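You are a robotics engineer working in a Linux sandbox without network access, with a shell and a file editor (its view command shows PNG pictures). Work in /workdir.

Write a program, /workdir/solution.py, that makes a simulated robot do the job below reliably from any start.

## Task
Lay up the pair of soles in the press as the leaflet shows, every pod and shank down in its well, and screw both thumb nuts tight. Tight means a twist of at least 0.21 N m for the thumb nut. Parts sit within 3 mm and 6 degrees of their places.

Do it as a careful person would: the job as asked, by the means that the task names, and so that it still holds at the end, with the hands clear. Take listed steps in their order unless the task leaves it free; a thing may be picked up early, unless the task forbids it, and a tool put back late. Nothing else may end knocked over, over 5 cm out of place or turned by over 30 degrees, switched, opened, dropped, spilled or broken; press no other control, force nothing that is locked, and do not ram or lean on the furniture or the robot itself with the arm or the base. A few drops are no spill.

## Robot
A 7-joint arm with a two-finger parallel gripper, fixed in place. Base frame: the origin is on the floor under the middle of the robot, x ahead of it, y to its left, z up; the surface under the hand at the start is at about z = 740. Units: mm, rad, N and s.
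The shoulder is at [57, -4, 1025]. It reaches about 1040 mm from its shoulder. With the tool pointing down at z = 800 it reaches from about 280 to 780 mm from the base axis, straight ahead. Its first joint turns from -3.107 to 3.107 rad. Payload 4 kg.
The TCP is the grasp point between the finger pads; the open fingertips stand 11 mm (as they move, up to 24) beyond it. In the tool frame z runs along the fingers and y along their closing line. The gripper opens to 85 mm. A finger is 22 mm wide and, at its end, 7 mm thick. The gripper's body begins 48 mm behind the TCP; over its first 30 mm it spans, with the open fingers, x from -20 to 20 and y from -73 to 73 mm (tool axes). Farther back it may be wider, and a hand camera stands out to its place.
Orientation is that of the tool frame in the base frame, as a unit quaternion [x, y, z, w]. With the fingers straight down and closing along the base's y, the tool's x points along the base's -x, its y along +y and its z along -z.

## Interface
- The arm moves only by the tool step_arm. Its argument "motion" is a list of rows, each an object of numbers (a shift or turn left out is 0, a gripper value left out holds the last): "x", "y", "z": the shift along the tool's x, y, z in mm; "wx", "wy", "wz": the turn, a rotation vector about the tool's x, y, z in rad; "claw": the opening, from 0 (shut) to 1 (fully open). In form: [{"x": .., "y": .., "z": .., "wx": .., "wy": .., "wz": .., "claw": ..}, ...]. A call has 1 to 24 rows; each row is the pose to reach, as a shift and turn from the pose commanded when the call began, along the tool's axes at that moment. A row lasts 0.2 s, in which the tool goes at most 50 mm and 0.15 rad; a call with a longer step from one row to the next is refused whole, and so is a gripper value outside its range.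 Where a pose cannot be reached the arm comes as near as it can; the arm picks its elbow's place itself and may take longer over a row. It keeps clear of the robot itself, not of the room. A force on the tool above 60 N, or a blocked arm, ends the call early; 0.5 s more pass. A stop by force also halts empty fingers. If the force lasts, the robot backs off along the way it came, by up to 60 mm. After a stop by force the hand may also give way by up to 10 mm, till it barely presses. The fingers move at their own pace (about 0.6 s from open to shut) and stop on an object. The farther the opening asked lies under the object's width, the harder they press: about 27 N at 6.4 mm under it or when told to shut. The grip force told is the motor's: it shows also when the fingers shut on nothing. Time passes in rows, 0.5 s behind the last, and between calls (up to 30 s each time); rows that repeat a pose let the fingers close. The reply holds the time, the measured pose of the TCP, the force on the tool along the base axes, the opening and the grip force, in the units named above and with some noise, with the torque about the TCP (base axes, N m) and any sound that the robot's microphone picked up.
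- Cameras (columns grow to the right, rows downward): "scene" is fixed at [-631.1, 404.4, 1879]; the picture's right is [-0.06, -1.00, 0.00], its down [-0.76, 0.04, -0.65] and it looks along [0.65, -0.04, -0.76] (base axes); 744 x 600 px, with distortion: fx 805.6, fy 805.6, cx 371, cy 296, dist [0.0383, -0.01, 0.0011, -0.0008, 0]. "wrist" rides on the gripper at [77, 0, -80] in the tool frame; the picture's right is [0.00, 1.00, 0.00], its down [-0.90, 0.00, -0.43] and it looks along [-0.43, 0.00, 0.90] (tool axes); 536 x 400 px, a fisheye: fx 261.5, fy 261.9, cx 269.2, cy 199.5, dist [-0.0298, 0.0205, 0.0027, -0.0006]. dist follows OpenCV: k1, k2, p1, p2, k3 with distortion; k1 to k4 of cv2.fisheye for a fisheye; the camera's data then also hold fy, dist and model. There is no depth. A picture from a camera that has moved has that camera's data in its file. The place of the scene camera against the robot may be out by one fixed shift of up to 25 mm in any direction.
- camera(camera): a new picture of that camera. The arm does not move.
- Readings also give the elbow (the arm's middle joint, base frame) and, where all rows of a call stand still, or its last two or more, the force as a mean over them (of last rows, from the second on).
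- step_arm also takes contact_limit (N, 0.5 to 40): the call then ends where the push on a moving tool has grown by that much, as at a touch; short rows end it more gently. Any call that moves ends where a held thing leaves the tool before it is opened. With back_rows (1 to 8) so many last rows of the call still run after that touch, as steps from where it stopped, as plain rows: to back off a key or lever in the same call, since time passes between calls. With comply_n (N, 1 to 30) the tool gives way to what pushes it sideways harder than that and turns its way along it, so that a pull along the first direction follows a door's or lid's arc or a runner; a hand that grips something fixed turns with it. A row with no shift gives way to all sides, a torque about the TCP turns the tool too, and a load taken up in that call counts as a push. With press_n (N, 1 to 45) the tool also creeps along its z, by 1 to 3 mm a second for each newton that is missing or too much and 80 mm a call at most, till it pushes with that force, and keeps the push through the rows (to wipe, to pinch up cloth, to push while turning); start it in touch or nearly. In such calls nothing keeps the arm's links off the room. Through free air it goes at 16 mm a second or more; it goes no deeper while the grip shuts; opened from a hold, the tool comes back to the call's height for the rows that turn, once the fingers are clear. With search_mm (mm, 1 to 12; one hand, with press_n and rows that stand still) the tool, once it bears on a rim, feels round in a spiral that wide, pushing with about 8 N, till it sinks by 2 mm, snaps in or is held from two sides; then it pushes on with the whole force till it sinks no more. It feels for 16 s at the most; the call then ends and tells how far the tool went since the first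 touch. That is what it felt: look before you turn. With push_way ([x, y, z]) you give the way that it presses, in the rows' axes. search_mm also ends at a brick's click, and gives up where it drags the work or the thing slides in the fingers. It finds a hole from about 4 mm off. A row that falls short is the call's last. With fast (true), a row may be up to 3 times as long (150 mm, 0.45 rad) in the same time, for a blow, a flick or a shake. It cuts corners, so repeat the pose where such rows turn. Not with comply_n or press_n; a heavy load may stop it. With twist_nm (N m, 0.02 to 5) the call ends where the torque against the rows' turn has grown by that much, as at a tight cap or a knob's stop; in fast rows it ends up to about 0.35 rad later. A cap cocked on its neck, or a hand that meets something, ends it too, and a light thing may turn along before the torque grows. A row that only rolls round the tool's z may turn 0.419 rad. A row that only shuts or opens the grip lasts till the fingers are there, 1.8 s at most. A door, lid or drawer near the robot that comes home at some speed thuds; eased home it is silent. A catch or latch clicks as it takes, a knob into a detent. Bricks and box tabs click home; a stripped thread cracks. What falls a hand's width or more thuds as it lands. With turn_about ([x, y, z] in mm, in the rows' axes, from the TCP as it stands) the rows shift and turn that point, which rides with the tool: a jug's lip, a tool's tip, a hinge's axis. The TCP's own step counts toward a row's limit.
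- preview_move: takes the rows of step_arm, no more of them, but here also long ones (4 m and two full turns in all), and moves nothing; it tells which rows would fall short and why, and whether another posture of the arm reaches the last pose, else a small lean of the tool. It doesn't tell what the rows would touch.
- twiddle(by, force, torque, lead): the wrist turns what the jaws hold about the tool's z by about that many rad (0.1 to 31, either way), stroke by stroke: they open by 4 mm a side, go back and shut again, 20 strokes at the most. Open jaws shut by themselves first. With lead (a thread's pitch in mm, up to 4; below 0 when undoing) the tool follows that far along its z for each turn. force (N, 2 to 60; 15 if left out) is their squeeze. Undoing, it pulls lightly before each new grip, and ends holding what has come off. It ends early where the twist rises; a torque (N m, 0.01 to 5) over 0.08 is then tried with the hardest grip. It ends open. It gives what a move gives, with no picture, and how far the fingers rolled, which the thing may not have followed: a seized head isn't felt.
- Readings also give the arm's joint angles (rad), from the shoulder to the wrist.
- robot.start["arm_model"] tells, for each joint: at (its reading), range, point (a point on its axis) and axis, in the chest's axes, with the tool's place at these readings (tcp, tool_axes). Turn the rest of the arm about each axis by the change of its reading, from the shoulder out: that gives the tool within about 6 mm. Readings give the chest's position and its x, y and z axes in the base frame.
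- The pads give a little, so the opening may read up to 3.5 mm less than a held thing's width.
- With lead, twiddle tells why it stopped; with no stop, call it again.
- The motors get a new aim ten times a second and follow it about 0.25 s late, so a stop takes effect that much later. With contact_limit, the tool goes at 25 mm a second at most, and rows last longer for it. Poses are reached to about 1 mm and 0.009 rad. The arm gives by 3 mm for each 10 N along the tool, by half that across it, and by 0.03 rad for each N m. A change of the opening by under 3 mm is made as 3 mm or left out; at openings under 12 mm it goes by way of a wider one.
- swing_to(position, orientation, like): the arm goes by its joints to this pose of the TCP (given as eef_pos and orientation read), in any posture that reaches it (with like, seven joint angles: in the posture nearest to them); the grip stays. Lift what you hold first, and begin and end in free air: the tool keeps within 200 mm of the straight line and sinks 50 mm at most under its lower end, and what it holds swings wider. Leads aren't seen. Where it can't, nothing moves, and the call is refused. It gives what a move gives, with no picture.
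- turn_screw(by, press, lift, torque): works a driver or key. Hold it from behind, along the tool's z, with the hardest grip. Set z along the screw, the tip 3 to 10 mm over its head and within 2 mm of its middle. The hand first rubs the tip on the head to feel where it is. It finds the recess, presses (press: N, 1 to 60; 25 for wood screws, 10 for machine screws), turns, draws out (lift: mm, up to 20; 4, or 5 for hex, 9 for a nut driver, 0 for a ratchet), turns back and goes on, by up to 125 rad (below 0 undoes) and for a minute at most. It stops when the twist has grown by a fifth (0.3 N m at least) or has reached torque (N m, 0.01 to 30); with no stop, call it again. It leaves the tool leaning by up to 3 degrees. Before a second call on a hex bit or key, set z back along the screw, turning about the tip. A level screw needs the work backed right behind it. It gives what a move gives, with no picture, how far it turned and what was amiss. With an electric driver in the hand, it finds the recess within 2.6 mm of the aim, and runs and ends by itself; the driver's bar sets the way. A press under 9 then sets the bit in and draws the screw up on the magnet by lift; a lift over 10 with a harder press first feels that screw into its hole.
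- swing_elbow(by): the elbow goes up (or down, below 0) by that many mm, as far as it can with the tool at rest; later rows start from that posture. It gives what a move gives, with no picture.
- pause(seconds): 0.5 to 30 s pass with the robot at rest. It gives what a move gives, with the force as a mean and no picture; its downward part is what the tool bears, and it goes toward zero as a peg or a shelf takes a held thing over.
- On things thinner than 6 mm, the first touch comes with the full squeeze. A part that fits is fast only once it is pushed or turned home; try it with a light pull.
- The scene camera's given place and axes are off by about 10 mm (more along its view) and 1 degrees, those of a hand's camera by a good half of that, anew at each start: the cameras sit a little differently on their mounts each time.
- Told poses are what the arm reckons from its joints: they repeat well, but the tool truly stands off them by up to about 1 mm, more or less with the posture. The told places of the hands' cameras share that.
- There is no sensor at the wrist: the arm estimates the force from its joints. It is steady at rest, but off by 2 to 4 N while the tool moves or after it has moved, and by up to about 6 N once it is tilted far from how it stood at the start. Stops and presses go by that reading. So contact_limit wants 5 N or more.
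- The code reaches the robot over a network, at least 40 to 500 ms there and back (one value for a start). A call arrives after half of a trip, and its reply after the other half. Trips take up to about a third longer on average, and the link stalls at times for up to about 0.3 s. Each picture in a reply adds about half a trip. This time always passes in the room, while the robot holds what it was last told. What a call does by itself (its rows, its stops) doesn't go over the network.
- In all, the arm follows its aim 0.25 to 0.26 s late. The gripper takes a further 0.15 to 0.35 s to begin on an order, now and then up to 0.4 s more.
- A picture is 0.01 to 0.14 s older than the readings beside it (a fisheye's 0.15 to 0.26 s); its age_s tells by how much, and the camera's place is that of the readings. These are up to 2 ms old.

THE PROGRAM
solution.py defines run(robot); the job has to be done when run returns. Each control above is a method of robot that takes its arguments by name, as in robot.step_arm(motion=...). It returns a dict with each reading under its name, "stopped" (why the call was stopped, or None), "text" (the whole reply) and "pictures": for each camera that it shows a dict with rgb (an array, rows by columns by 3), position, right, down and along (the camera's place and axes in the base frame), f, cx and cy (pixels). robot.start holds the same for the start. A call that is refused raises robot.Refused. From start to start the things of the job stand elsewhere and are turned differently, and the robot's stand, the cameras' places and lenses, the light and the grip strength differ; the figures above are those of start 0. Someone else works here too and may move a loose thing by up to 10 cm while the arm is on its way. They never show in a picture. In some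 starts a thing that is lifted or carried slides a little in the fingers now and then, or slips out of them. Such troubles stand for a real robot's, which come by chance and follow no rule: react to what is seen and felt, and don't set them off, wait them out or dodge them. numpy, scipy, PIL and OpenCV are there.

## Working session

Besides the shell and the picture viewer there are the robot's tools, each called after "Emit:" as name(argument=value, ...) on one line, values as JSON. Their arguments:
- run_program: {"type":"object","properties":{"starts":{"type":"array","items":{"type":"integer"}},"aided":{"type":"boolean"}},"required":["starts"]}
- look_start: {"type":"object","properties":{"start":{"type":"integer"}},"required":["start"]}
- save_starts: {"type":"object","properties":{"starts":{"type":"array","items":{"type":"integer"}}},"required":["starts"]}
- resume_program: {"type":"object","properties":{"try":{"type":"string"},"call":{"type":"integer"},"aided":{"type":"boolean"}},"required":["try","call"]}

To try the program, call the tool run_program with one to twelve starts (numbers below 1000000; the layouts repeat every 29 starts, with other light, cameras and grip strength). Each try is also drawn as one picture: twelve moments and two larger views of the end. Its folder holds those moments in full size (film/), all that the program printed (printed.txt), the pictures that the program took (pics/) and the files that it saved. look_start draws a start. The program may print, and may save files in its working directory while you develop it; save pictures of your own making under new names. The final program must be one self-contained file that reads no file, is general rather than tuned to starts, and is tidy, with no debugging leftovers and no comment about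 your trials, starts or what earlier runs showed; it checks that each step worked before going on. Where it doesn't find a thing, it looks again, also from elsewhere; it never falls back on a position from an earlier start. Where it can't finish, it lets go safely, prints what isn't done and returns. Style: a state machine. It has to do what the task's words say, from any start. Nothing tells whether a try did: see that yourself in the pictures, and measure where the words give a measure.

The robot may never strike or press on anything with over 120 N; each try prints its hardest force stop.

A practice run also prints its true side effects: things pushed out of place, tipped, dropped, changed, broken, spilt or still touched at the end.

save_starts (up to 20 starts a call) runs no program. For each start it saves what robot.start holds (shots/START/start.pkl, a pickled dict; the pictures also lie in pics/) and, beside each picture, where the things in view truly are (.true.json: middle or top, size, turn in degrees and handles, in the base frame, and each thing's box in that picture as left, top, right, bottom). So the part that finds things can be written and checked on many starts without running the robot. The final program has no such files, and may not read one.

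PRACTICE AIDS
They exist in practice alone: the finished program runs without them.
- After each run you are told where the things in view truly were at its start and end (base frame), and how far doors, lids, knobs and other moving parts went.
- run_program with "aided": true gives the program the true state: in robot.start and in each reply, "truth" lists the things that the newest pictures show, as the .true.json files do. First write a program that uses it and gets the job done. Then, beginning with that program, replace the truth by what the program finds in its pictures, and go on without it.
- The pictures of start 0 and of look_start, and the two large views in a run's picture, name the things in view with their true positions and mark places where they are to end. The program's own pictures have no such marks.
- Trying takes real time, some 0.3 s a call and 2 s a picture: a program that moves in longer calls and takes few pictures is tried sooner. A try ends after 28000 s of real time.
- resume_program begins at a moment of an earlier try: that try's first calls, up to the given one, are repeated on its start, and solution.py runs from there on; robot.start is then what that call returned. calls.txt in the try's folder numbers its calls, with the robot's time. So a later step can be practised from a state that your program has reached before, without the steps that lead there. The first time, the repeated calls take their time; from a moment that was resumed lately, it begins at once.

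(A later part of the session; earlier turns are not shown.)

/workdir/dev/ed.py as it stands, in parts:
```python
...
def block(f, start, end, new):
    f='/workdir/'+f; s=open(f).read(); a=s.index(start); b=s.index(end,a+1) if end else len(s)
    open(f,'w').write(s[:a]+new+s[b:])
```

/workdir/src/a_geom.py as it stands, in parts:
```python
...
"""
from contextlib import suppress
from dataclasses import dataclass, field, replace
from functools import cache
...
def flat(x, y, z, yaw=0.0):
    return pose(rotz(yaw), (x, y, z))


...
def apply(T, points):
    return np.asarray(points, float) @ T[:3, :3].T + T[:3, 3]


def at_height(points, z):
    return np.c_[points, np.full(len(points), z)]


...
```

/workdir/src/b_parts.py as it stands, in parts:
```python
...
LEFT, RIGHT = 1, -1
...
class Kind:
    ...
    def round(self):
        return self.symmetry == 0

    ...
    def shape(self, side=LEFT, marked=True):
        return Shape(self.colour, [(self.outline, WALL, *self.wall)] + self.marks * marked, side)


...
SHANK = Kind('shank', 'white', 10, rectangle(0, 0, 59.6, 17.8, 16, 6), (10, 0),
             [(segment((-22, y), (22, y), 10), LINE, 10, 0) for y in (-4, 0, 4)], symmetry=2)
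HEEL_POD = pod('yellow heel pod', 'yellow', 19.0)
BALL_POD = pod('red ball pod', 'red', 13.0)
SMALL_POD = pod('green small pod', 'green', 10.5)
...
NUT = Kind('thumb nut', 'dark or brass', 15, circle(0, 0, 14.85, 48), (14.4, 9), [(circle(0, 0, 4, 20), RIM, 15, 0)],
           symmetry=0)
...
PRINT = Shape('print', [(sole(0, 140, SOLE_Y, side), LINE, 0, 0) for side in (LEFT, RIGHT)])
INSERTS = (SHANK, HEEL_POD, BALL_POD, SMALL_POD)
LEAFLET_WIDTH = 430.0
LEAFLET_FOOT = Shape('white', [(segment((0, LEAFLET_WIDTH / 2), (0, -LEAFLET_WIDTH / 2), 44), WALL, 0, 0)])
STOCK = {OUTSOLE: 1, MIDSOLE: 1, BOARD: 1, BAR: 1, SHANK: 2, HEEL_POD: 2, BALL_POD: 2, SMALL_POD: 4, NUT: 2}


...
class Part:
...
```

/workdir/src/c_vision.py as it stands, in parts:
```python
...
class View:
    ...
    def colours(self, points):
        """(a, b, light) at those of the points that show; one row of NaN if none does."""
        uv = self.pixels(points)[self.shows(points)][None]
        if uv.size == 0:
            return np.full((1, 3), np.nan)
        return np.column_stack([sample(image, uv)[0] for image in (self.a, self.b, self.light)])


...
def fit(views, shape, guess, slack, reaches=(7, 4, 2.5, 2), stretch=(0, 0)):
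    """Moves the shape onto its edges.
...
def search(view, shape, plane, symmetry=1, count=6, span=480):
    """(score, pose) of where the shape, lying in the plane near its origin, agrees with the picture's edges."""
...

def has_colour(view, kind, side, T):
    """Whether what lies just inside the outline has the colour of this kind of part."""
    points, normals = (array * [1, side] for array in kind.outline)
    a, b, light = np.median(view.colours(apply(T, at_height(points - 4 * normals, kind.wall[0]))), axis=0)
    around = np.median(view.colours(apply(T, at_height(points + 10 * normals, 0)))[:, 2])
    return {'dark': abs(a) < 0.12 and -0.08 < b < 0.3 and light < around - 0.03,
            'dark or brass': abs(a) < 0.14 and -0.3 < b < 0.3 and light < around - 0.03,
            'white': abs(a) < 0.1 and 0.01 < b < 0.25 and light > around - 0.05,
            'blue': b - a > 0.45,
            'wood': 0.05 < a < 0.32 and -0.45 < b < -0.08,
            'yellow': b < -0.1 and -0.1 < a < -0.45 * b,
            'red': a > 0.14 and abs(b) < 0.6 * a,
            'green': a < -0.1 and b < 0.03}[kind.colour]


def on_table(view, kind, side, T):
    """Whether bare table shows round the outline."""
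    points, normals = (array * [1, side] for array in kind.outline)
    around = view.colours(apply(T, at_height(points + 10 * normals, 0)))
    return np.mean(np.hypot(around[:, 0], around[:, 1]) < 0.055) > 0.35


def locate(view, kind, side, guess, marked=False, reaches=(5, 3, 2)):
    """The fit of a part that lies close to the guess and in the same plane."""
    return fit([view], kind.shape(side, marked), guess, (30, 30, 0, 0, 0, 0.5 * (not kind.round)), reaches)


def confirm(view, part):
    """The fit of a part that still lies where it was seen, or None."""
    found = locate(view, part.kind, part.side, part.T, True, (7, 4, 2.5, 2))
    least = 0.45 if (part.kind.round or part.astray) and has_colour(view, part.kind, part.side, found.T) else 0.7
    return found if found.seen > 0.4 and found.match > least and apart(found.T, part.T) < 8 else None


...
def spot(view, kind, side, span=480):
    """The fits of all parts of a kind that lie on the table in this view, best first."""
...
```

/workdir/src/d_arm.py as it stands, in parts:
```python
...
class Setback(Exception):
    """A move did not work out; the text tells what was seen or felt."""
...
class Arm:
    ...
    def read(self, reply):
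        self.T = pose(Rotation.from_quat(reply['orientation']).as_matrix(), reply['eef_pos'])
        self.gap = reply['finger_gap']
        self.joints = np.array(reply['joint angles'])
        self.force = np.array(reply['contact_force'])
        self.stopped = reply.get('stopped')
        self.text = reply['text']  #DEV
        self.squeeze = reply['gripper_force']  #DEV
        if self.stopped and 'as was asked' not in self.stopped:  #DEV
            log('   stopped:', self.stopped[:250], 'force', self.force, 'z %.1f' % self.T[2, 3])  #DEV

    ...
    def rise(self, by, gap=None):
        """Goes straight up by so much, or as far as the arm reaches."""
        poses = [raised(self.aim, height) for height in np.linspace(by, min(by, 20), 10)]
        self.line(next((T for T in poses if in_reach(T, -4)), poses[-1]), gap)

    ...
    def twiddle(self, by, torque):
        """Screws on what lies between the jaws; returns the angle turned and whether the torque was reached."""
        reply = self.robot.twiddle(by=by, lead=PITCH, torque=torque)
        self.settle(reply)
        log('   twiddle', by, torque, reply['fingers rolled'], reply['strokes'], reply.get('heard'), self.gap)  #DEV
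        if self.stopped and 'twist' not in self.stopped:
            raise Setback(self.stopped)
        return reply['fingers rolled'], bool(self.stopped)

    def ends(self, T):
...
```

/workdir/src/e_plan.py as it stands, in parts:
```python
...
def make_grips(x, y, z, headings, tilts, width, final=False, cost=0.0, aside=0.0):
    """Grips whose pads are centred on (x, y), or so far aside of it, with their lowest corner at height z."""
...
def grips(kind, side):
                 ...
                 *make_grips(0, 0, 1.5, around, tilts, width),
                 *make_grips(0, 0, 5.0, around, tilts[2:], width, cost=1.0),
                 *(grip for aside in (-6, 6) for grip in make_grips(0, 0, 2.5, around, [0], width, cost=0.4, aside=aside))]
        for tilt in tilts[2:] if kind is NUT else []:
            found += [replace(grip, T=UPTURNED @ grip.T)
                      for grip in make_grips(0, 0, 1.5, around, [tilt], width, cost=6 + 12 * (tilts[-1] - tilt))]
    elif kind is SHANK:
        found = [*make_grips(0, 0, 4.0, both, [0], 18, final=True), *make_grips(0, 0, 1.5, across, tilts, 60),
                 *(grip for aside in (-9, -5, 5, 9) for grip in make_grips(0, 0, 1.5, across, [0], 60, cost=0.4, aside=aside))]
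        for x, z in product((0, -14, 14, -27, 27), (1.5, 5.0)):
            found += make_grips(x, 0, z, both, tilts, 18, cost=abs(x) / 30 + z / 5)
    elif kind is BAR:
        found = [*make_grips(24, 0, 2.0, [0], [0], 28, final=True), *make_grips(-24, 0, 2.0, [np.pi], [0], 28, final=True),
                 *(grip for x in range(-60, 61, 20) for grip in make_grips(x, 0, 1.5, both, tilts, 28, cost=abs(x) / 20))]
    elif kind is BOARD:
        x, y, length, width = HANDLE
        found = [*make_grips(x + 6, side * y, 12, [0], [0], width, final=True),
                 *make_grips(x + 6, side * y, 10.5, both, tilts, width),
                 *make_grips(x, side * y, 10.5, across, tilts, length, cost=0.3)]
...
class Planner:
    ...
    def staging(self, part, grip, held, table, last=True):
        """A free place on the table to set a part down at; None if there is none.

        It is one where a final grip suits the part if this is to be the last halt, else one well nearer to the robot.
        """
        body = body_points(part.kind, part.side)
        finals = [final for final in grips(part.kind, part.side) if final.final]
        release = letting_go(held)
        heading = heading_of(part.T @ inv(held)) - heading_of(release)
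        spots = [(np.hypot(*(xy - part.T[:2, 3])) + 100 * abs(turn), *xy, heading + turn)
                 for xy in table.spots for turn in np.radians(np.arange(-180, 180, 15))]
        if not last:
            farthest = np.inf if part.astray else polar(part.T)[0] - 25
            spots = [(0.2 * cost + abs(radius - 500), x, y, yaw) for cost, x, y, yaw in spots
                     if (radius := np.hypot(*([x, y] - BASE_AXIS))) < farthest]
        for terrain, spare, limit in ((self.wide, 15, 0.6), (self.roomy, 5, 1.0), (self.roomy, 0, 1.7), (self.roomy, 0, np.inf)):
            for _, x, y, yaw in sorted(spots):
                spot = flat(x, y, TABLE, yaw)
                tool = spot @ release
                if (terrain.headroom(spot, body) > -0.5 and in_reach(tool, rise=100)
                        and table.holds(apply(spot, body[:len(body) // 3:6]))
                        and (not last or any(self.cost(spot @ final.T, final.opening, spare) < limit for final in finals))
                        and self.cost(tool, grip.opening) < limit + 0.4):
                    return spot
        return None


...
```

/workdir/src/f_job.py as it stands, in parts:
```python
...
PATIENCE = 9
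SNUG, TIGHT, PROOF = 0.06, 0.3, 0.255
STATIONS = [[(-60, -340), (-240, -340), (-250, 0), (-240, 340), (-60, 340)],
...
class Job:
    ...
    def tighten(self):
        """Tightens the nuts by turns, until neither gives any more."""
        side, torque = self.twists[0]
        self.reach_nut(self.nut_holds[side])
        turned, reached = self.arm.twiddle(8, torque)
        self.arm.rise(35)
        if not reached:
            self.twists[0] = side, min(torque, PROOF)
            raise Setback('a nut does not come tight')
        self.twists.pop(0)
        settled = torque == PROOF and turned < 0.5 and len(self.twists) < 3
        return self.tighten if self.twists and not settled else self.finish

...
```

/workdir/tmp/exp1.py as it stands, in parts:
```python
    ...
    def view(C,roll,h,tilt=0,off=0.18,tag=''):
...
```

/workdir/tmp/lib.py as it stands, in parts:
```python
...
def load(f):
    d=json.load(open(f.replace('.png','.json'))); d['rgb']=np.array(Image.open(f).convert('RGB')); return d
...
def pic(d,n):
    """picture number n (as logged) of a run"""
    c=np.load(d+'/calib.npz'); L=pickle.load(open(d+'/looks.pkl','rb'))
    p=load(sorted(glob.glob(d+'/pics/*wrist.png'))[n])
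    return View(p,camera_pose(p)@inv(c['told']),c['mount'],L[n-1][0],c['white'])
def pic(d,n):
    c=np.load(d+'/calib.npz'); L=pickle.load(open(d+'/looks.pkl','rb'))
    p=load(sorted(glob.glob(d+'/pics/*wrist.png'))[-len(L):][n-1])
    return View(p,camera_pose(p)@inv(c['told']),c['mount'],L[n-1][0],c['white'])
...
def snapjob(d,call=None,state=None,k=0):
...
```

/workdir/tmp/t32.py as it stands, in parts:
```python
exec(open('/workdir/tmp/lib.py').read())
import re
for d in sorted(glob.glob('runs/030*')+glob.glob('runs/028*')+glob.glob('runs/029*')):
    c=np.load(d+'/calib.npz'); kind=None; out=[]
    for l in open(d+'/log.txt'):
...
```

```bash
cd /workdir && grep -A40 "== thumb nut (right)" runs/038_start104/log.txt | cut -c1-170 | tail -32; echo; grep -B8 -A22 "stands proud" runs/038_start109/log.txt | cut -c1-170; echo; grep -B4 -A12 "did not shut" runs/038_start109/log.txt | cut -c1-170; for d in runs/038*; do echo $d $(grep "twiddle 8" $d/log.txt | awk '{printf "%s:%s ", $4, $5}'); done
```

```text
110 == thumb nut (right) [-235.3  -75.8  -12.     0.     0.   -44.9] r 279.02
112    confirm [-235.6  -76.   -12.     0.     0.   -44.9] ([-235.1, -76.0, -12.0, 0.0, 0.0, -44.9], 0.74)
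113    shut 28.7 20.9 moved [-0.08 -0.8   0.  ] 0.75 0.63 [-0.43 -1.02] J [ 0.21 -0.16]
113    goal cost 0.03 -15.
114    in hand [-0.31 -0.32 -0.02] [0.   0.04 0.  ] 0.75 0.97
114    seat 7.67 [-0.24  0.81  7.67  0.06  0.09  0.15] [-2.6 -0.7  6.1]
114    twiddle 12 0.06 12.01 5 None 44.4
114    twiddle 12 0.06 12.01 5 None 44.4
114    twiddle 10.16 0.06 10.16 4 None 44.4
115    lies [-0.3   0.58 -0.11  0.  ] 1. 0.85
116    stopped: the twist at the wrist rose to the torque asked for force [ 0.7 -1.4 -0.1] z 841.5
116    twiddle 8 0.06 3.61 4 None 44.4
117    stopped: it turns too hard, or the strokes slip, at about 0.26 N m force [ 1.1 -0.2  0.7] z 842.4
117    twiddle 8 0.3 3.61 4 None 44.4
117 !! setback in tighten it turns too hard, or the strokes slip, at about 0.26 N m
118    stopped: the twist at the wrist rose to the torque asked for force [-1.3 -0.3  0.8] z 842.7
118    twiddle 8 0.3 4.75 5 None 44.9
119    stopped: the twist at the wrist rose to the torque asked for force [-0.2 -0.5  1.7] z 842.3
119    twiddle 8 0.3 6.77 10 None 44.4
120    stopped: the twist at the wrist rose to the torque asked for force [-0.3 -0.4  1.5] z 843.2
120    twiddle 8 0.26 1.01 4 None 45.6
121    stopped: the twist at the wrist rose to the torque asked for force [ 0.5 -1.6  2.2] z 841.5
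121    twiddle 8 0.26 1.01 4 None 44.9
122    stopped: the twist at the wrist rose to the torque asked for force [ 0.3 -0.5  1.2] z 843.4
122    twiddle 8 0.26 0.04 2 None 45.6

 46 == shank (right) [ -80.  -482.4  -12.     0.     0.    50.2] r 568.38
 48    confirm [ -79.9 -483.4  -12.     0.     0.    50.2] ([-79.9, -483.4, -12.0, 0.0, 0.0, 50.3], 1.0)
 49    shut 18. 21.6 moved [-3.72 -0.35 -0.95] 0.7 0.81 [ 0.18 -0.78] J [ 0.87 -1.51]
 49    goal cost 0.01 180.
 50    in hand [-0.3   0.01  0.02] [0.   0.12 0.15] 0.7 0.81
 50    midsole [  0.8 -55.1   0.1] [  0.7 -55.2  -0.1] 0.65 0.98
 50    seat 5.82 [-0.79 -0.01  5.82  0.08  0.25  0.06] [-0.8 -0.5  0.1]
 50    tamp 4.76
 50 !! setback in tamp the part stands proud of its well
 53    new green small pod [-261.3  -73.7  -12.     0.     0.     0.3] 0.86 0
 53    new green small pod [-262.    37.9  -12.     0.     0.     0.3] 0.86 0
 53    astray at ([-21.9, -61.4, 19.4, -3.9, -10.4, -179.1], 0.98) ([-21.9, -61.4, 19.4, 4.3, 10.2, 0.9], 0.98)
 53    stage with [ 0.04 -0.01  0.07] 18 True
 53 == shank (right) [ -21.9  -61.4   19.4   -3.9  -10.4 -179.1] r 423.22
 54    confirm [ -22.2  -62.2   19.5   -0.6  -12.  -179.2] ([-22.3, -62.4, 19.5, -0.6, -12.0, -179.2], 1.0)
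 55    shut 18. 21.1 moved [0.95 0.46 0.23] 0.78 1. [0.53 1.2 ] J [ 0.77 -0.5 ]
 55    set down at [ -54.3 -169.7  -12.     0.     0.  -179.4]
 56    in hand [ 0.09  0.09 -0.07] [-0.    0.52 -0.08] 0.78 0.98
 56 == shank (right) [ -54.3 -169.7  -12.     0.     0.  -179.4] r 409.54
 58    confirm [ -53.1 -169.9  -12.     0.     0.  -179.7] ([-52.8, -169.5, -12.0, 0.0, 0.0, -179.5], 1.0)
 59    shut 18. 21.5 moved [-0.04  0.84 -0.03] 0.66 1. [ 0.3  -0.84] J [ 0.64 -0.35]
 59    goal cost 0.01 180.
 60    in hand [-0.03 -0.01  0.01] [ 0.01 -0.06  0.01] 0.66 0.98
 60    midsole [  0.7 -55.2  -0.1] [ -1.1 -56.2  -0.1] 0.66 0.99
 60    seat 6.51 [-0.02 -0.45  6.51 -0.3   0.02 -0.13] [-1.1 -0.2  1.5]
 60    tamp -0.74
 61 == yellow heel pod (left) [-154.6  188.1  -12.     0.     0.     0.3] r 373.25
 63    confirm [-153.5  187.3  -12.     0.     0.     0.3] ([-154.0, 187.3, -12.0, 0.0, 0.0, 0.3], 0.98)
 64    shut 37.2 18.6 moved [-0.06 -1.42  0.  ] 0.88 0.99 [-0.38 -0.15] J [ 0.62 -0.72]
 64    goal cost 0.32 -45.
 65    in hand [ 0.13 -0.01  0.07] [-0.02 -0.25  0.  ] 0.88 0.99

 86    missed green small pod [-261.8  -90.4  -12.     0.     0.     0.3]
 86    missed green small pod [-261.3  -73.7  -12.     0.     0.     0.3]
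 87    confirm [-262.    37.9  -12.     0.     0.     0.3] ([-264.3, 37.4, -12.0, 0.0, 0.0, 0.3], 0.48)
 88    shut 13.9 0.1 moved [ 1.74 -1.67  0.  ] 0.55 0.48 [-0.28 -0.48] J [ 0.39 -0.68]
 88 !! setback in pick the fingers did not shut on the part as planned
 89    missed green small pod [-264.3   37.4  -12.     0.     0.     0.3]
 90    missed green small pod [-264.3   37.4  -12.     0.     0.     0.3]
 91    missed green small pod [-264.3   37.4  -12.     0.     0.     0.3]
 91    not found
 92 == green small pod (left) [-125.2  445.4  -12.     0.     0.     0.3] r 586.73
 94    confirm [-126.1  445.8  -12.     0.     0.     0.3] ([-125.8, 445.2, -12.0, 0.0, 0.0, 0.3], 1.0)
 95    shut 20.9 18.6 moved [-0.11 -1.28  0.  ] 0.87 1. [ 0.09 -2.17] J [ 1.02 -0.37]
 95    goal cost 0.31 -45.
 96    in hand [0.12 0.06 0.01] [ 0.   -0.22  0.  ] 0.87 0.96
 96    midsole [ 0.6 54.1 -0. ] [ 0.5 53.8  0.2] 0.67 0.94
 96    seat 6.59 [-0.25  0.02  6.59  0.23 -0.23 -0.11] [-1.6 -1.1  1.7]
 96    tamp -0.44
runs/038_start100 0.06:2.65 0.3:3.54 0.3:0.02 0.26:0.02
runs/038_start101 0.06:2.57 0.3:4.26 0.3:3.32 0.26:0.28
runs/038_start102 0.06:4.61 0.3:3.33 0.3:0.02 0.26:0.
runs/038_start103 0.06:3.35 0.3:3.72 0.3:0.04 0.26:0.14
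runs/038_start104 0.06:3.61 0.3:3.61 0.3:4.75 0.3:6.77 0.26:1.01 0.26:1.01 0.26:0.04
runs/038_start105 0.06:3.56 0.3:3.72 0.3:0.02 0.26:0.02
runs/038_start106 0.06:3.02 0.3:3.72 0.3:0.04 0.26:0.02
runs/038_start107 0.06:3.51 0.3:3.33 0.3:0.02 0.26:0.23
runs/038_start108 0.06:3.35 0.3:3.72 0.3:3.88 0.26:0.04
runs/038_start109 0.06:4.5 0.3:3.72 0.3:0.04 0.26:0.04
runs/038_start110 0.06:3.25 0.3:3.81 0.3:0.02 0.26:0.19
runs/038_start111 0.06:2.85 0.3:3.35 0.3:0.37 0.26:0.
```

```bash
cd /workdir && cat tmp/t_w.py; grep -h "new " runs/038*/log.txt | cut -c1-120 | head -40; cd tmp && python t_w.py 038_start109:53,87
```

```text
exec(open('/workdir/tmp/lib.py').read())
ims=[]
for a in sys.argv[1:]:
    d,ns=a.split(':')
    ims+=[draw(pic(glob.glob('runs/'+d)[0],int(n)),[],1,mask=False) for n in ns.split(',')]
save(ims,min(3,len(ims)))
 20    new outsole [  13.9 -220.3  -12.     0.     0.    -5.3] 1. 1
 81    new green small pod [  58.5 -146.2  -12.     0.     0.     0.1] 0.92 1
 77    new press board [  1.3 430.7 -12.    0.    0.  -87. ] 0.96 0
 59    new yellow heel pod [-69.2 573.2 -12.    0.    0.   -0.1] 1. 1
 55    new red ball pod [-151.9 -283.3  -12.     0.     0.    -0. ] 1. 1
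 25    new green small pod [-261.9 -142.2  -12.     0.     0.     0.3] 0.83 0
 25    new green small pod [-261.8  -90.4  -12.     0.     0.     0.3] 0.78 0
 53    new green small pod [-261.3  -73.7  -12.     0.     0.     0.3] 0.86 0
 53    new green small pod [-262.    37.9  -12.     0.     0.     0.3] 0.86 0Traceback (most recent call last):
  File "/workdir/tmp/t_w.py", line 5, in <module>
    ims+=[draw(pic(glob.glob('runs/'+d)[0],int(n)),[],1,mask=False) for n in ns.split(',')]
                   ~~~~~~~~~~~~~~~~~~~~^^^
IndexError: list index out of range
```

View /workdir/tmp/a.png

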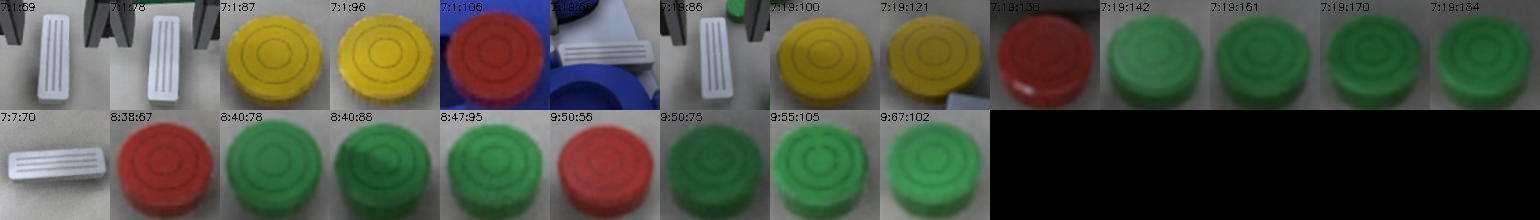

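```bash
cd /workdir && python tmp/t_w.py 038_start109:25,53,87
```

```text
(no output)
```

View /workdir/tmp/a.png

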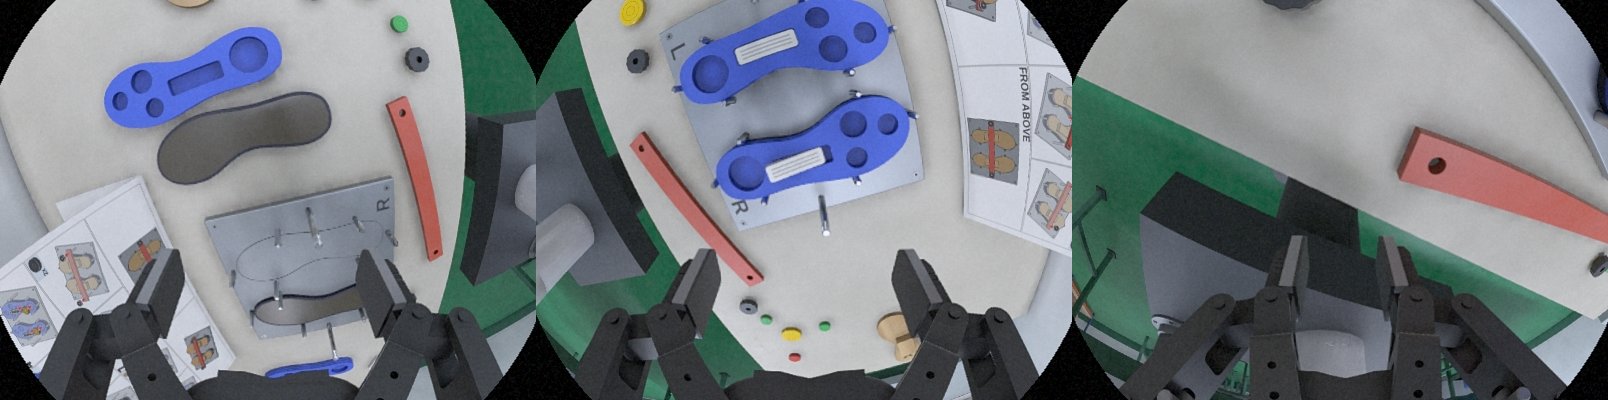

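```bash
cd /workdir && cat tmp/t27.py; python - <<'E'
from dev.ed import *
block('src/c_vision.py', "def has_colour(", "def on_table(", '''def has_colour(view, kind, side, T):
    """Whether what lies just inside the outline has the colour of this kind of part; a pod's must end there, too."""
    points, normals = (array * [1, side] for array in kind.outline)
    around = np.median(view.colours(apply(T, at_height(points + 10 * normals, 0)))[:, 2])

    def coloured(a, b, light):
        return {'dark': abs(a) < 0.12 and -0.08 < b < 0.3 and light < around - 0.03,
                'dark or brass': abs(a) < 0.14 and -0.3 < b < 0.3 and light < around - 0.03,
                'white': abs(a) < 0.1 and 0.01 < b < 0.25 and light > around - 0.05,
                'blue': b - a > 0.45,
                'wood': 0.05 < a < 0.32 and -0.45 < b < -0.08,
                'yellow': b < -0.1 and -0.1 < a < -0.45 * b,
                'red': a > 0.14 and abs(b) < 0.6 * a,
                'green': a < -0.1 and b < 0.03}[kind.colour]

    if kind in PODS and np.mean([coloured(*c) for c in view.colours(apply(T, at_height(points + 9 * normals, 5)))]) > 0.27:
        return False
    return coloured(*np.median(view.colours(apply(T, at_height(points - 4 * normals, kind.wall[0]))), axis=0))


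''')
sub('src/b_parts.py', "INSERTS = (SHANK, HEEL_POD, BALL_POD, SMALL_POD)\n", "PODS = (HEEL_POD, BALL_POD, SMALL_POD)\nINSERTS = (SHANK, *PODS)\n")
sub('src/d_arm.py', '''returns the angle turned and whether the torque was reached."""''', '''returns the angle turned and the twist that stopped it, if any."""''',
"""        if self.stopped and 'twist' not in self.stopped:
            raise Setback(self.stopped)
        return reply['fingers rolled'], bool(self.stopped)
""", """        slipped = re.search(r'slip, at about (\\d+\\.\\d+) N m', self.stopped or '')
        if self.stopped and not slipped and 'twist' not in self.stopped:
            raise Setback(self.stopped)
        return reply['fingers rolled'], float(slipped[1]) if slipped else torque * bool(self.stopped)
""")
sub('src/a_geom.py', "from contextlib import suppress\n", "import re\nfrom contextlib import suppress\n")
sub('src/f_job.py', "SNUG, TIGHT, PROOF = 0.06, 0.3, 0.255", "SNUG, TIGHT, PROOF, ENOUGH = 0.06, 0.3, 0.255, 0.235",
"""        turned, reached = self.arm.twiddle(8, torque)
        self.arm.rise(35)
        if not reached:
""", """        turned, twist = self.arm.twiddle(8, torque)
        self.arm.rise(35)
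        if twist < min(torque, ENOUGH):
""")
E
cat > tmp/t62.py <<'E'
exec(open('/workdir/tmp/lib.py').read())
import random
random.seed(1)
dirs=sorted(glob.glob('runs/038_*'))+sorted(glob.glob('runs/029_*'))+sorted(glob.glob('runs/028_*'))
P=PODS
rows=[]
for d in dirs:
    N=len(pickle.load(open(d+'/looks.pkl','rb')))
    for n in list(range(8,13))+([25,53,86] if '109' in d else []):
        v=pic(d,n)
        for k in P:
            PODS=()
            for f in spot(v,k,LEFT):
                pts,nr=k.outline
                c=v.colours(apply(f.T,at_height(pts+9*nr,5))); a,b=c[:,0],c[:,1]
                m={'yellow':(b<-0.1)&(-0.1<a)&(a<-0.45*b),'red':(a>0.14)&(abs(b)<0.6*a),'green':(a<-0.1)&(b<0.03)}[k.colour].mean()
                rows.append((round(m,2),d[5:],n,k.colour,round(f.match,2),f.T[:2,3].round().tolist()))
rows.sort(reverse=True); print(len(rows))
for r in rows[:25]: print(*r)
E
OMP_NUM_THREADS=1 timeout 560 python tmp/t62.py
```

```text
exec(open('/workdir/tmp/lib.py').read())
import collections
from multiprocessing import Pool
cv2.setNumThreads(1)
def one(d):
    n0=int(d.split('start')[1]); out=[]; j=snapjob(d,state='seek')
    S=pickle.load(open(d+'/snaps.pkl','rb'))
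    ts=[t for t in truth(n0)]
    real=[p for p in j.loose if p.kind in (BAR,NUT) or any(np.hypot(*(np.array(t['centre'][:2])-p.T[:2,3]))<9 for t in ts)]
    S=pickle.load(open(d+'/snaps.pkl','rb'))
    for p in real:
        if p.kind is BAR:
            fs=spot(pic(d,9),BAR,LEFT)
            if fs: p.T=fs[0].T
    for t in ts:
        T=flat(*t['centre'][:2],TABLE)
        if 'heel' in t['name'] and not any(apart(p.T,T)<8 for p in real): real.append(Part(HEEL_POD,LEFT,T))
    for n in range(8,13):
        v=pic(d,n)
        for kind in STOCK:
            for side in (LEFT,RIGHT) if kind.sided else (LEFT,):
                fits=[f for f in spot(v,kind,side) if not j.off_limits(f.T)]
                mine=[p for p in real if p.kind is kind and p.side==side]
                for p in mine:
                    if np.linalg.norm(v.T[:2,3]-p.T[:2,3])<400 and v.shows(apply(p.T,body_points(kind,side))).all():
                        out.append((kind.name,'hit' if any(apart(f.T,p.T)<8 for f in fits) else 'miss'))
                for f in fits:
                    if not any(apart(f.T,p.T)<8 for p in mine):
                        out.append((kind.name,'false')); print(d,n,kind.name,side,j.show(f.T)[[0,1,5]],round(f.match,2),round(f.seen,2),[(p.kind.name,p.side,round(apart(p.T,f.T))) for p in real if apart(p.T,f.T)<60],flush=True)
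    return out
with Pool(2) as P: R=sum(P.map(one,sorted(glob.glob('runs/029*')+glob.glob('runs/028*'))+['runs/022_start27'],1),[])
C=collections.Counter(R)
for k in STOCK: print(k.name,[C[k.name,w] for w in ('hit','miss','false')])
677
0.56 038_start109 25 green 0.78 [243.0, -45.0]
0.53 038_start109 53 green 0.86 [243.0, 84.0]
0.42 028_start30 9 yellow 0.92 [119.0, 458.0]
0.39 038_start109 25 green 0.83 [242.0, -97.0]
0.36 038_start109 53 green 0.86 [243.0, -28.0]
0.36 029_start55 9 yellow 1.0 [149.0, 400.0]
0.28 029_start67 11 yellow 0.86 [505.0, 95.0]
0.28 029_start55 11 yellow 0.83 [472.0, 38.0]
0.28 028_start41 8 green 1.0 [365.0, -298.0]
0.25 038_start109 86 green 0.78 [341.0, -278.0]
0.25 038_start104 11 yellow 1.0 [461.0, 79.0]
0.25 028_start41 10 green 1.0 [365.0, -298.0]
0.25 028_start30 11 yellow 0.78 [476.0, 134.0]
0.22 038_start102 11 yellow 0.81 [401.0, 110.0]
0.22 038_start102 10 yellow 1.0 [23.0, 646.0]
0.22 028_start44 11 yellow 0.78 [400.0, 109.0]
0.22 028_start44 10 yellow 0.89 [23.0, 645.0]
0.22 028_start41 8 yellow 0.89 [425.0, 145.0]
0.19 038_start101 10 yellow 0.89 [481.0, 461.0]
0.19 029_start57 10 yellow 1.0 [505.0, 515.0]
0.19 028_start47 10 yellow 0.83 [411.0, -313.0]
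0.19 028_start43 10 yellow 0.89 [481.0, 459.0]
0.19 028_start41 9 yellow 0.89 [425.0, 144.0]
0.19 028_start41 9 green 1.0 [365.0, -298.0]
0.19 028_start30 12 green 1.0 [5.0, 518.0]
```

```bash
cd /workdir && sed -i "s|m={'yellow'.*|ins=np.median(v.colours(apply(f.T,at_height(pts-4*nr,8.8))),axis=0)[:2]; m=np.mean(np.linalg.norm(c[:,:2]-ins,axis=1)<0.5*np.linalg.norm(ins))|; s/rows\[:25\]/rows[:14]/" tmp/t62.py && OMP_NUM_THREADS=1 timeout 560 python tmp/t62.py
```

```text
677
0.39 038_start109 25 green 0.83 [242.0, -97.0]
0.25 038_start109 25 green 0.78 [243.0, -45.0]
0.22 038_start109 53 green 0.86 [243.0, 84.0]
0.22 038_start109 53 green 0.86 [243.0, -28.0]
0.17 028_start41 8 green 1.0 [365.0, -298.0]
0.11 028_start41 10 green 1.0 [365.0, -298.0]
0.11 028_start41 9 green 1.0 [365.0, -298.0]
0.06 038_start109 86 green 0.78 [341.0, -278.0]
0.0 038_start111 12 red 1.0 [355.0, 376.0]
0.0 038_start111 12 green 1.0 [459.0, 506.0]
0.0 038_start111 11 yellow 1.0 [340.0, 303.0]
0.0 038_start111 11 red 1.0 [355.0, 376.0]
0.0 038_start111 11 green 1.0 [458.0, 506.0]
0.0 038_start111 11 green 1.0 [379.0, 482.0]
```

```bash
cd /workdir && python - <<'E'
from dev.ed import *
block('src/c_vision.py', "def has_colour(", "def on_table(", '''def has_colour(view, kind, side, T):
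    """Whether what lies just inside the outline has the colour of this kind of part."""
    points, normals = (array * [1, side] for array in kind.outline)
    a, b, light = np.median(view.colours(apply(T, at_height(points - 4 * normals, kind.wall[0]))), axis=0)
    around = np.median(view.colours(apply(T, at_height(points + 10 * normals, 0)))[:, 2])
    return {'dark': abs(a) < 0.12 and -0.08 < b < 0.3 and light < around - 0.03,
            'dark or brass': abs(a) < 0.14 and -0.3 < b < 0.3 and light < around - 0.03,
            'white': abs(a) < 0.1 and 0.01 < b < 0.25 and light > around - 0.05,
            'blue': b - a > 0.45,
            'wood': 0.05 < a < 0.32 and -0.45 < b < -0.08,
            'yellow': b < -0.1 and -0.1 < a < -0.45 * b,
            'red': a > 0.14 and abs(b) < 0.6 * a,
            'green': a < -0.1 and b < 0.03}[kind.colour]


def spill(view, kind, T):
    """The share of a pod's outline beyond which its colour goes on."""
    points, normals = kind.outline
    inside = np.median(view.colours(apply(T, at_height(points - 4 * normals, kind.wall[0]))), axis=0)[:2]
    outside = view.colours(apply(T, at_height(points + 9 * normals, 5)))[:, :2]
    return np.mean(np.linalg.norm(outside - inside, axis=1) < 0.5 * np.linalg.norm(inside))


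''')
sub('src/c_vision.py', """    return fit([view], kind.shape(side, marked), guess, (30, 30, 0, 0, 0, 0.5 * (not kind.round)), reaches)
""", """    found = fit([view], kind.shape(side, marked), guess, (30, 30, 0, 0, 0, 0.5 * (not kind.round)), reaches)
    return replace(found, match=found.match - spill(view, kind, found.T)) if kind in PODS else found
""")
E
cat > tmp/t63.py <<'E'
exec(open('/workdir/tmp/lib.py').read())
d='runs/038_start109'
for n in (25,53,86): print(n,[(f.T[:2,3].round().tolist(),round(f.match,2)) for f in spot(pic(d,n),SMALL_POD,LEFT)])
j=snapjob(d,state='seek')
print(confirm(pic(d,87),Part(SMALL_POD,LEFT,j.press@flat(-262,37.9,-12))))
E
python tmp/t63.py; grep -h "confirm" runs/038*/log.txt | awk '{print $NF}' | sort | uniq -c | head -20
```

```text
25 [([342.0, -276.0], np.float64(1.0))]
53 [([341.0, -275.0], np.float64(1.0)), ([433.0, -325.0], np.float64(1.0))]
86 []
None
      1 0.48)
      2 0.69)
      1 0.72)
      1 0.74)
      1 0.76)
      1 0.77)
      1 0.78)
      1 0.81)
      1 0.83)
      2 0.89)
      1 0.9)
      1 0.91)
      4 0.92)
      3 0.93)
      8 0.94)
     10 0.95)
     12 0.96)
     20 0.97)
     21 0.98)
     23 0.99)
```

```bash
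cd /workdir && python build.py final && wc solution.py && python - <<'E'
import ast,re,collections
s=open('solution.py').read(); t=ast.parse(s)
defs=set()
for n in ast.walk(t):
    if isinstance(n,(ast.FunctionDef,ast.ClassDef)): defs.add(n.name)
    elif isinstance(n,ast.Name) and isinstance(n.ctx,ast.Store): defs.add(n.id)
    elif isinstance(n,ast.Attribute) and isinstance(n.ctx,ast.Store): defs.add(n.attr)
    elif isinstance(n,ast.alias): defs.add(n.asname or n.name)
    elif isinstance(n,ast.arg): defs.add(n.arg)
used={n.id for n in ast.walk(t) if isinstance(n,ast.Name) and isinstance(n.ctx,ast.Load)}|{n.attr for n in ast.walk(t) if isinstance(n,ast.Attribute) and isinstance(n.ctx,ast.Load)}
print('unused',sorted(defs-used))
import builtins
print('undefined',sorted({n.id for n in ast.walk(t) if isinstance(n,ast.Name)}-defs-set(dir(builtins))))
for f in ast.walk(t):
    if isinstance(f,ast.FunctionDef):
        st={n.id for n in ast.walk(f) if isinstance(n,ast.Name) and isinstance(n.ctx,ast.Store)}|{a.arg for a in f.args.args}
        ld={n.id for n in ast.walk(f) if isinstance(n,ast.Name) and isinstance(n.ctx,ast.Load)}
        if st-ld-{'_','self'}: print(f.name,st-ld-{'_','self'})
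print([ (i+1,len(l)) for i,l in enumerate(s.split('\n')) if len(l)>124])
print(re.findall(r'.*(?:DEV|log\(|open\(|np\.save|np\.load|truth).*',s))
E
cat build.py
```

```text
 1680 10093 79201 solution.py
unused ['STOCK', '_', '__init__', '__str__', 'force', 'run']
undefined ['setback']
[(670, 125), (966, 127), (1089, 129)]
["    logs = np.log(cv2.GaussianBlur(picture['rgb'][:230].astype(np.float32), (0, 0), 1.5) + 4)", '        logs = np.log(cv2.GaussianBlur(self.rgb, (0, 0), 0.7) + 6)', '        self.light = np.log(self.rgb.mean(2) + 6)', '        self.glare = np.clip(logs.min(2) - np.log(usual + 6) - 0.05, 0, 0.3)']
"""build.py final | build.py [stop=N] [from=RUN:CALL[:state]] [extra=file]"""
import sys,glob,pickle,base64,re,subprocess
src=''.join(open(f).read() for f in sorted(glob.glob('/workdir/src/*.py')))
o=dict(a.split('=') for a in sys.argv[1:] if '=' in a)
if 'final' in sys.argv:
    out=''.join(l for l in src.splitlines(True) if '#DEV' not in l)
    out=re.sub(r'\n\n\n+(    )',r'\n\n\1',out); out=re.sub(r'\n{4,}','\n\n\n',out)
else:
    out=src+open('/workdir/dev/tail.py').read()+f"STOP = {o.get('stop',99)}\n"
    if 'from' in o:
        run,call,*st=o['from'].split(':'); S=pickle.load(open(glob.glob(f'/workdir/runs/{run}*')[0]+'/snaps.pkl','rb'))
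        out+=f"RESUME = ({call}, {base64.b64encode(S[int(call)][2])!r}, {(st or [None])[0]!r})\n"
    else: out+="RESUME = None\n"
    if 'extra' in o: out+=open(o['extra']).read()
open('/workdir/solution.py','w').write(out)
subprocess.run([sys.executable,'-c','import solution'],cwd='/workdir')
```

```bash
cd /workdir && awk 'length>124 && !/#DEV/ {print FILENAME": "$0}' src/*.py; python - <<'E'
from dev.ed import *
sub('src/b_parts.py', "SMALL_POD: 4, NUT: 2}\n", "SMALL_POD: 4, NUT: 2}  #DEV\n")
sub('src/d_arm.py', "self.force = np.array(reply['contact_force'])\n", "self.force = np.array(reply['contact_force'])  #DEV\n")
sub('src/c_vision.py', """    return fit([view], kind.shape(side, marked), guess""", """    return fit([view], kind.shape(side, marked), guess""") if False else None
sub('src/e_plan.py', """                 *(grip for aside in (-9, -5, 5, 9) for grip in make_grips(0, 0, 1.5, across, [0], 60, cost=0.4, aside=aside))]
""", """                 *(grip for aside in (-9, -5, 5, 9)
                   for grip in make_grips(0, 0, 1.5, across, [0], 60, cost=0.4, aside=aside))]
""", """        for terrain, spare, limit in ((self.wide, 15, 0.6), (self.roomy, 5, 1.0), (self.roomy, 0, 1.7), (self.roomy, 0, np.inf)):
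""", """        demands = (self.wide, 15, 0.6), (self.roomy, 5, 1.0), (self.roomy, 0, 1.7), (self.roomy, 0, np.inf)
        for terrain, spare, limit in demands:
""")
E
python build.py
```

```text
src/c_vision.py:         guesses = [guess for plane in planes for guess in search(view, shape, plane, kind.symmetry, 5 if small else 2, span)]
src/e_plan.py:                  *(grip for aside in (-9, -5, 5, 9) for grip in make_grips(0, 0, 1.5, across, [0], 60, cost=0.4, aside=aside))]
src/e_plan.py:         for terrain, spare, limit in ((self.wide, 15, 0.6), (self.roomy, 5, 1.0), (self.roomy, 0, 1.7), (self.roomy, 0, np.inf)):
```

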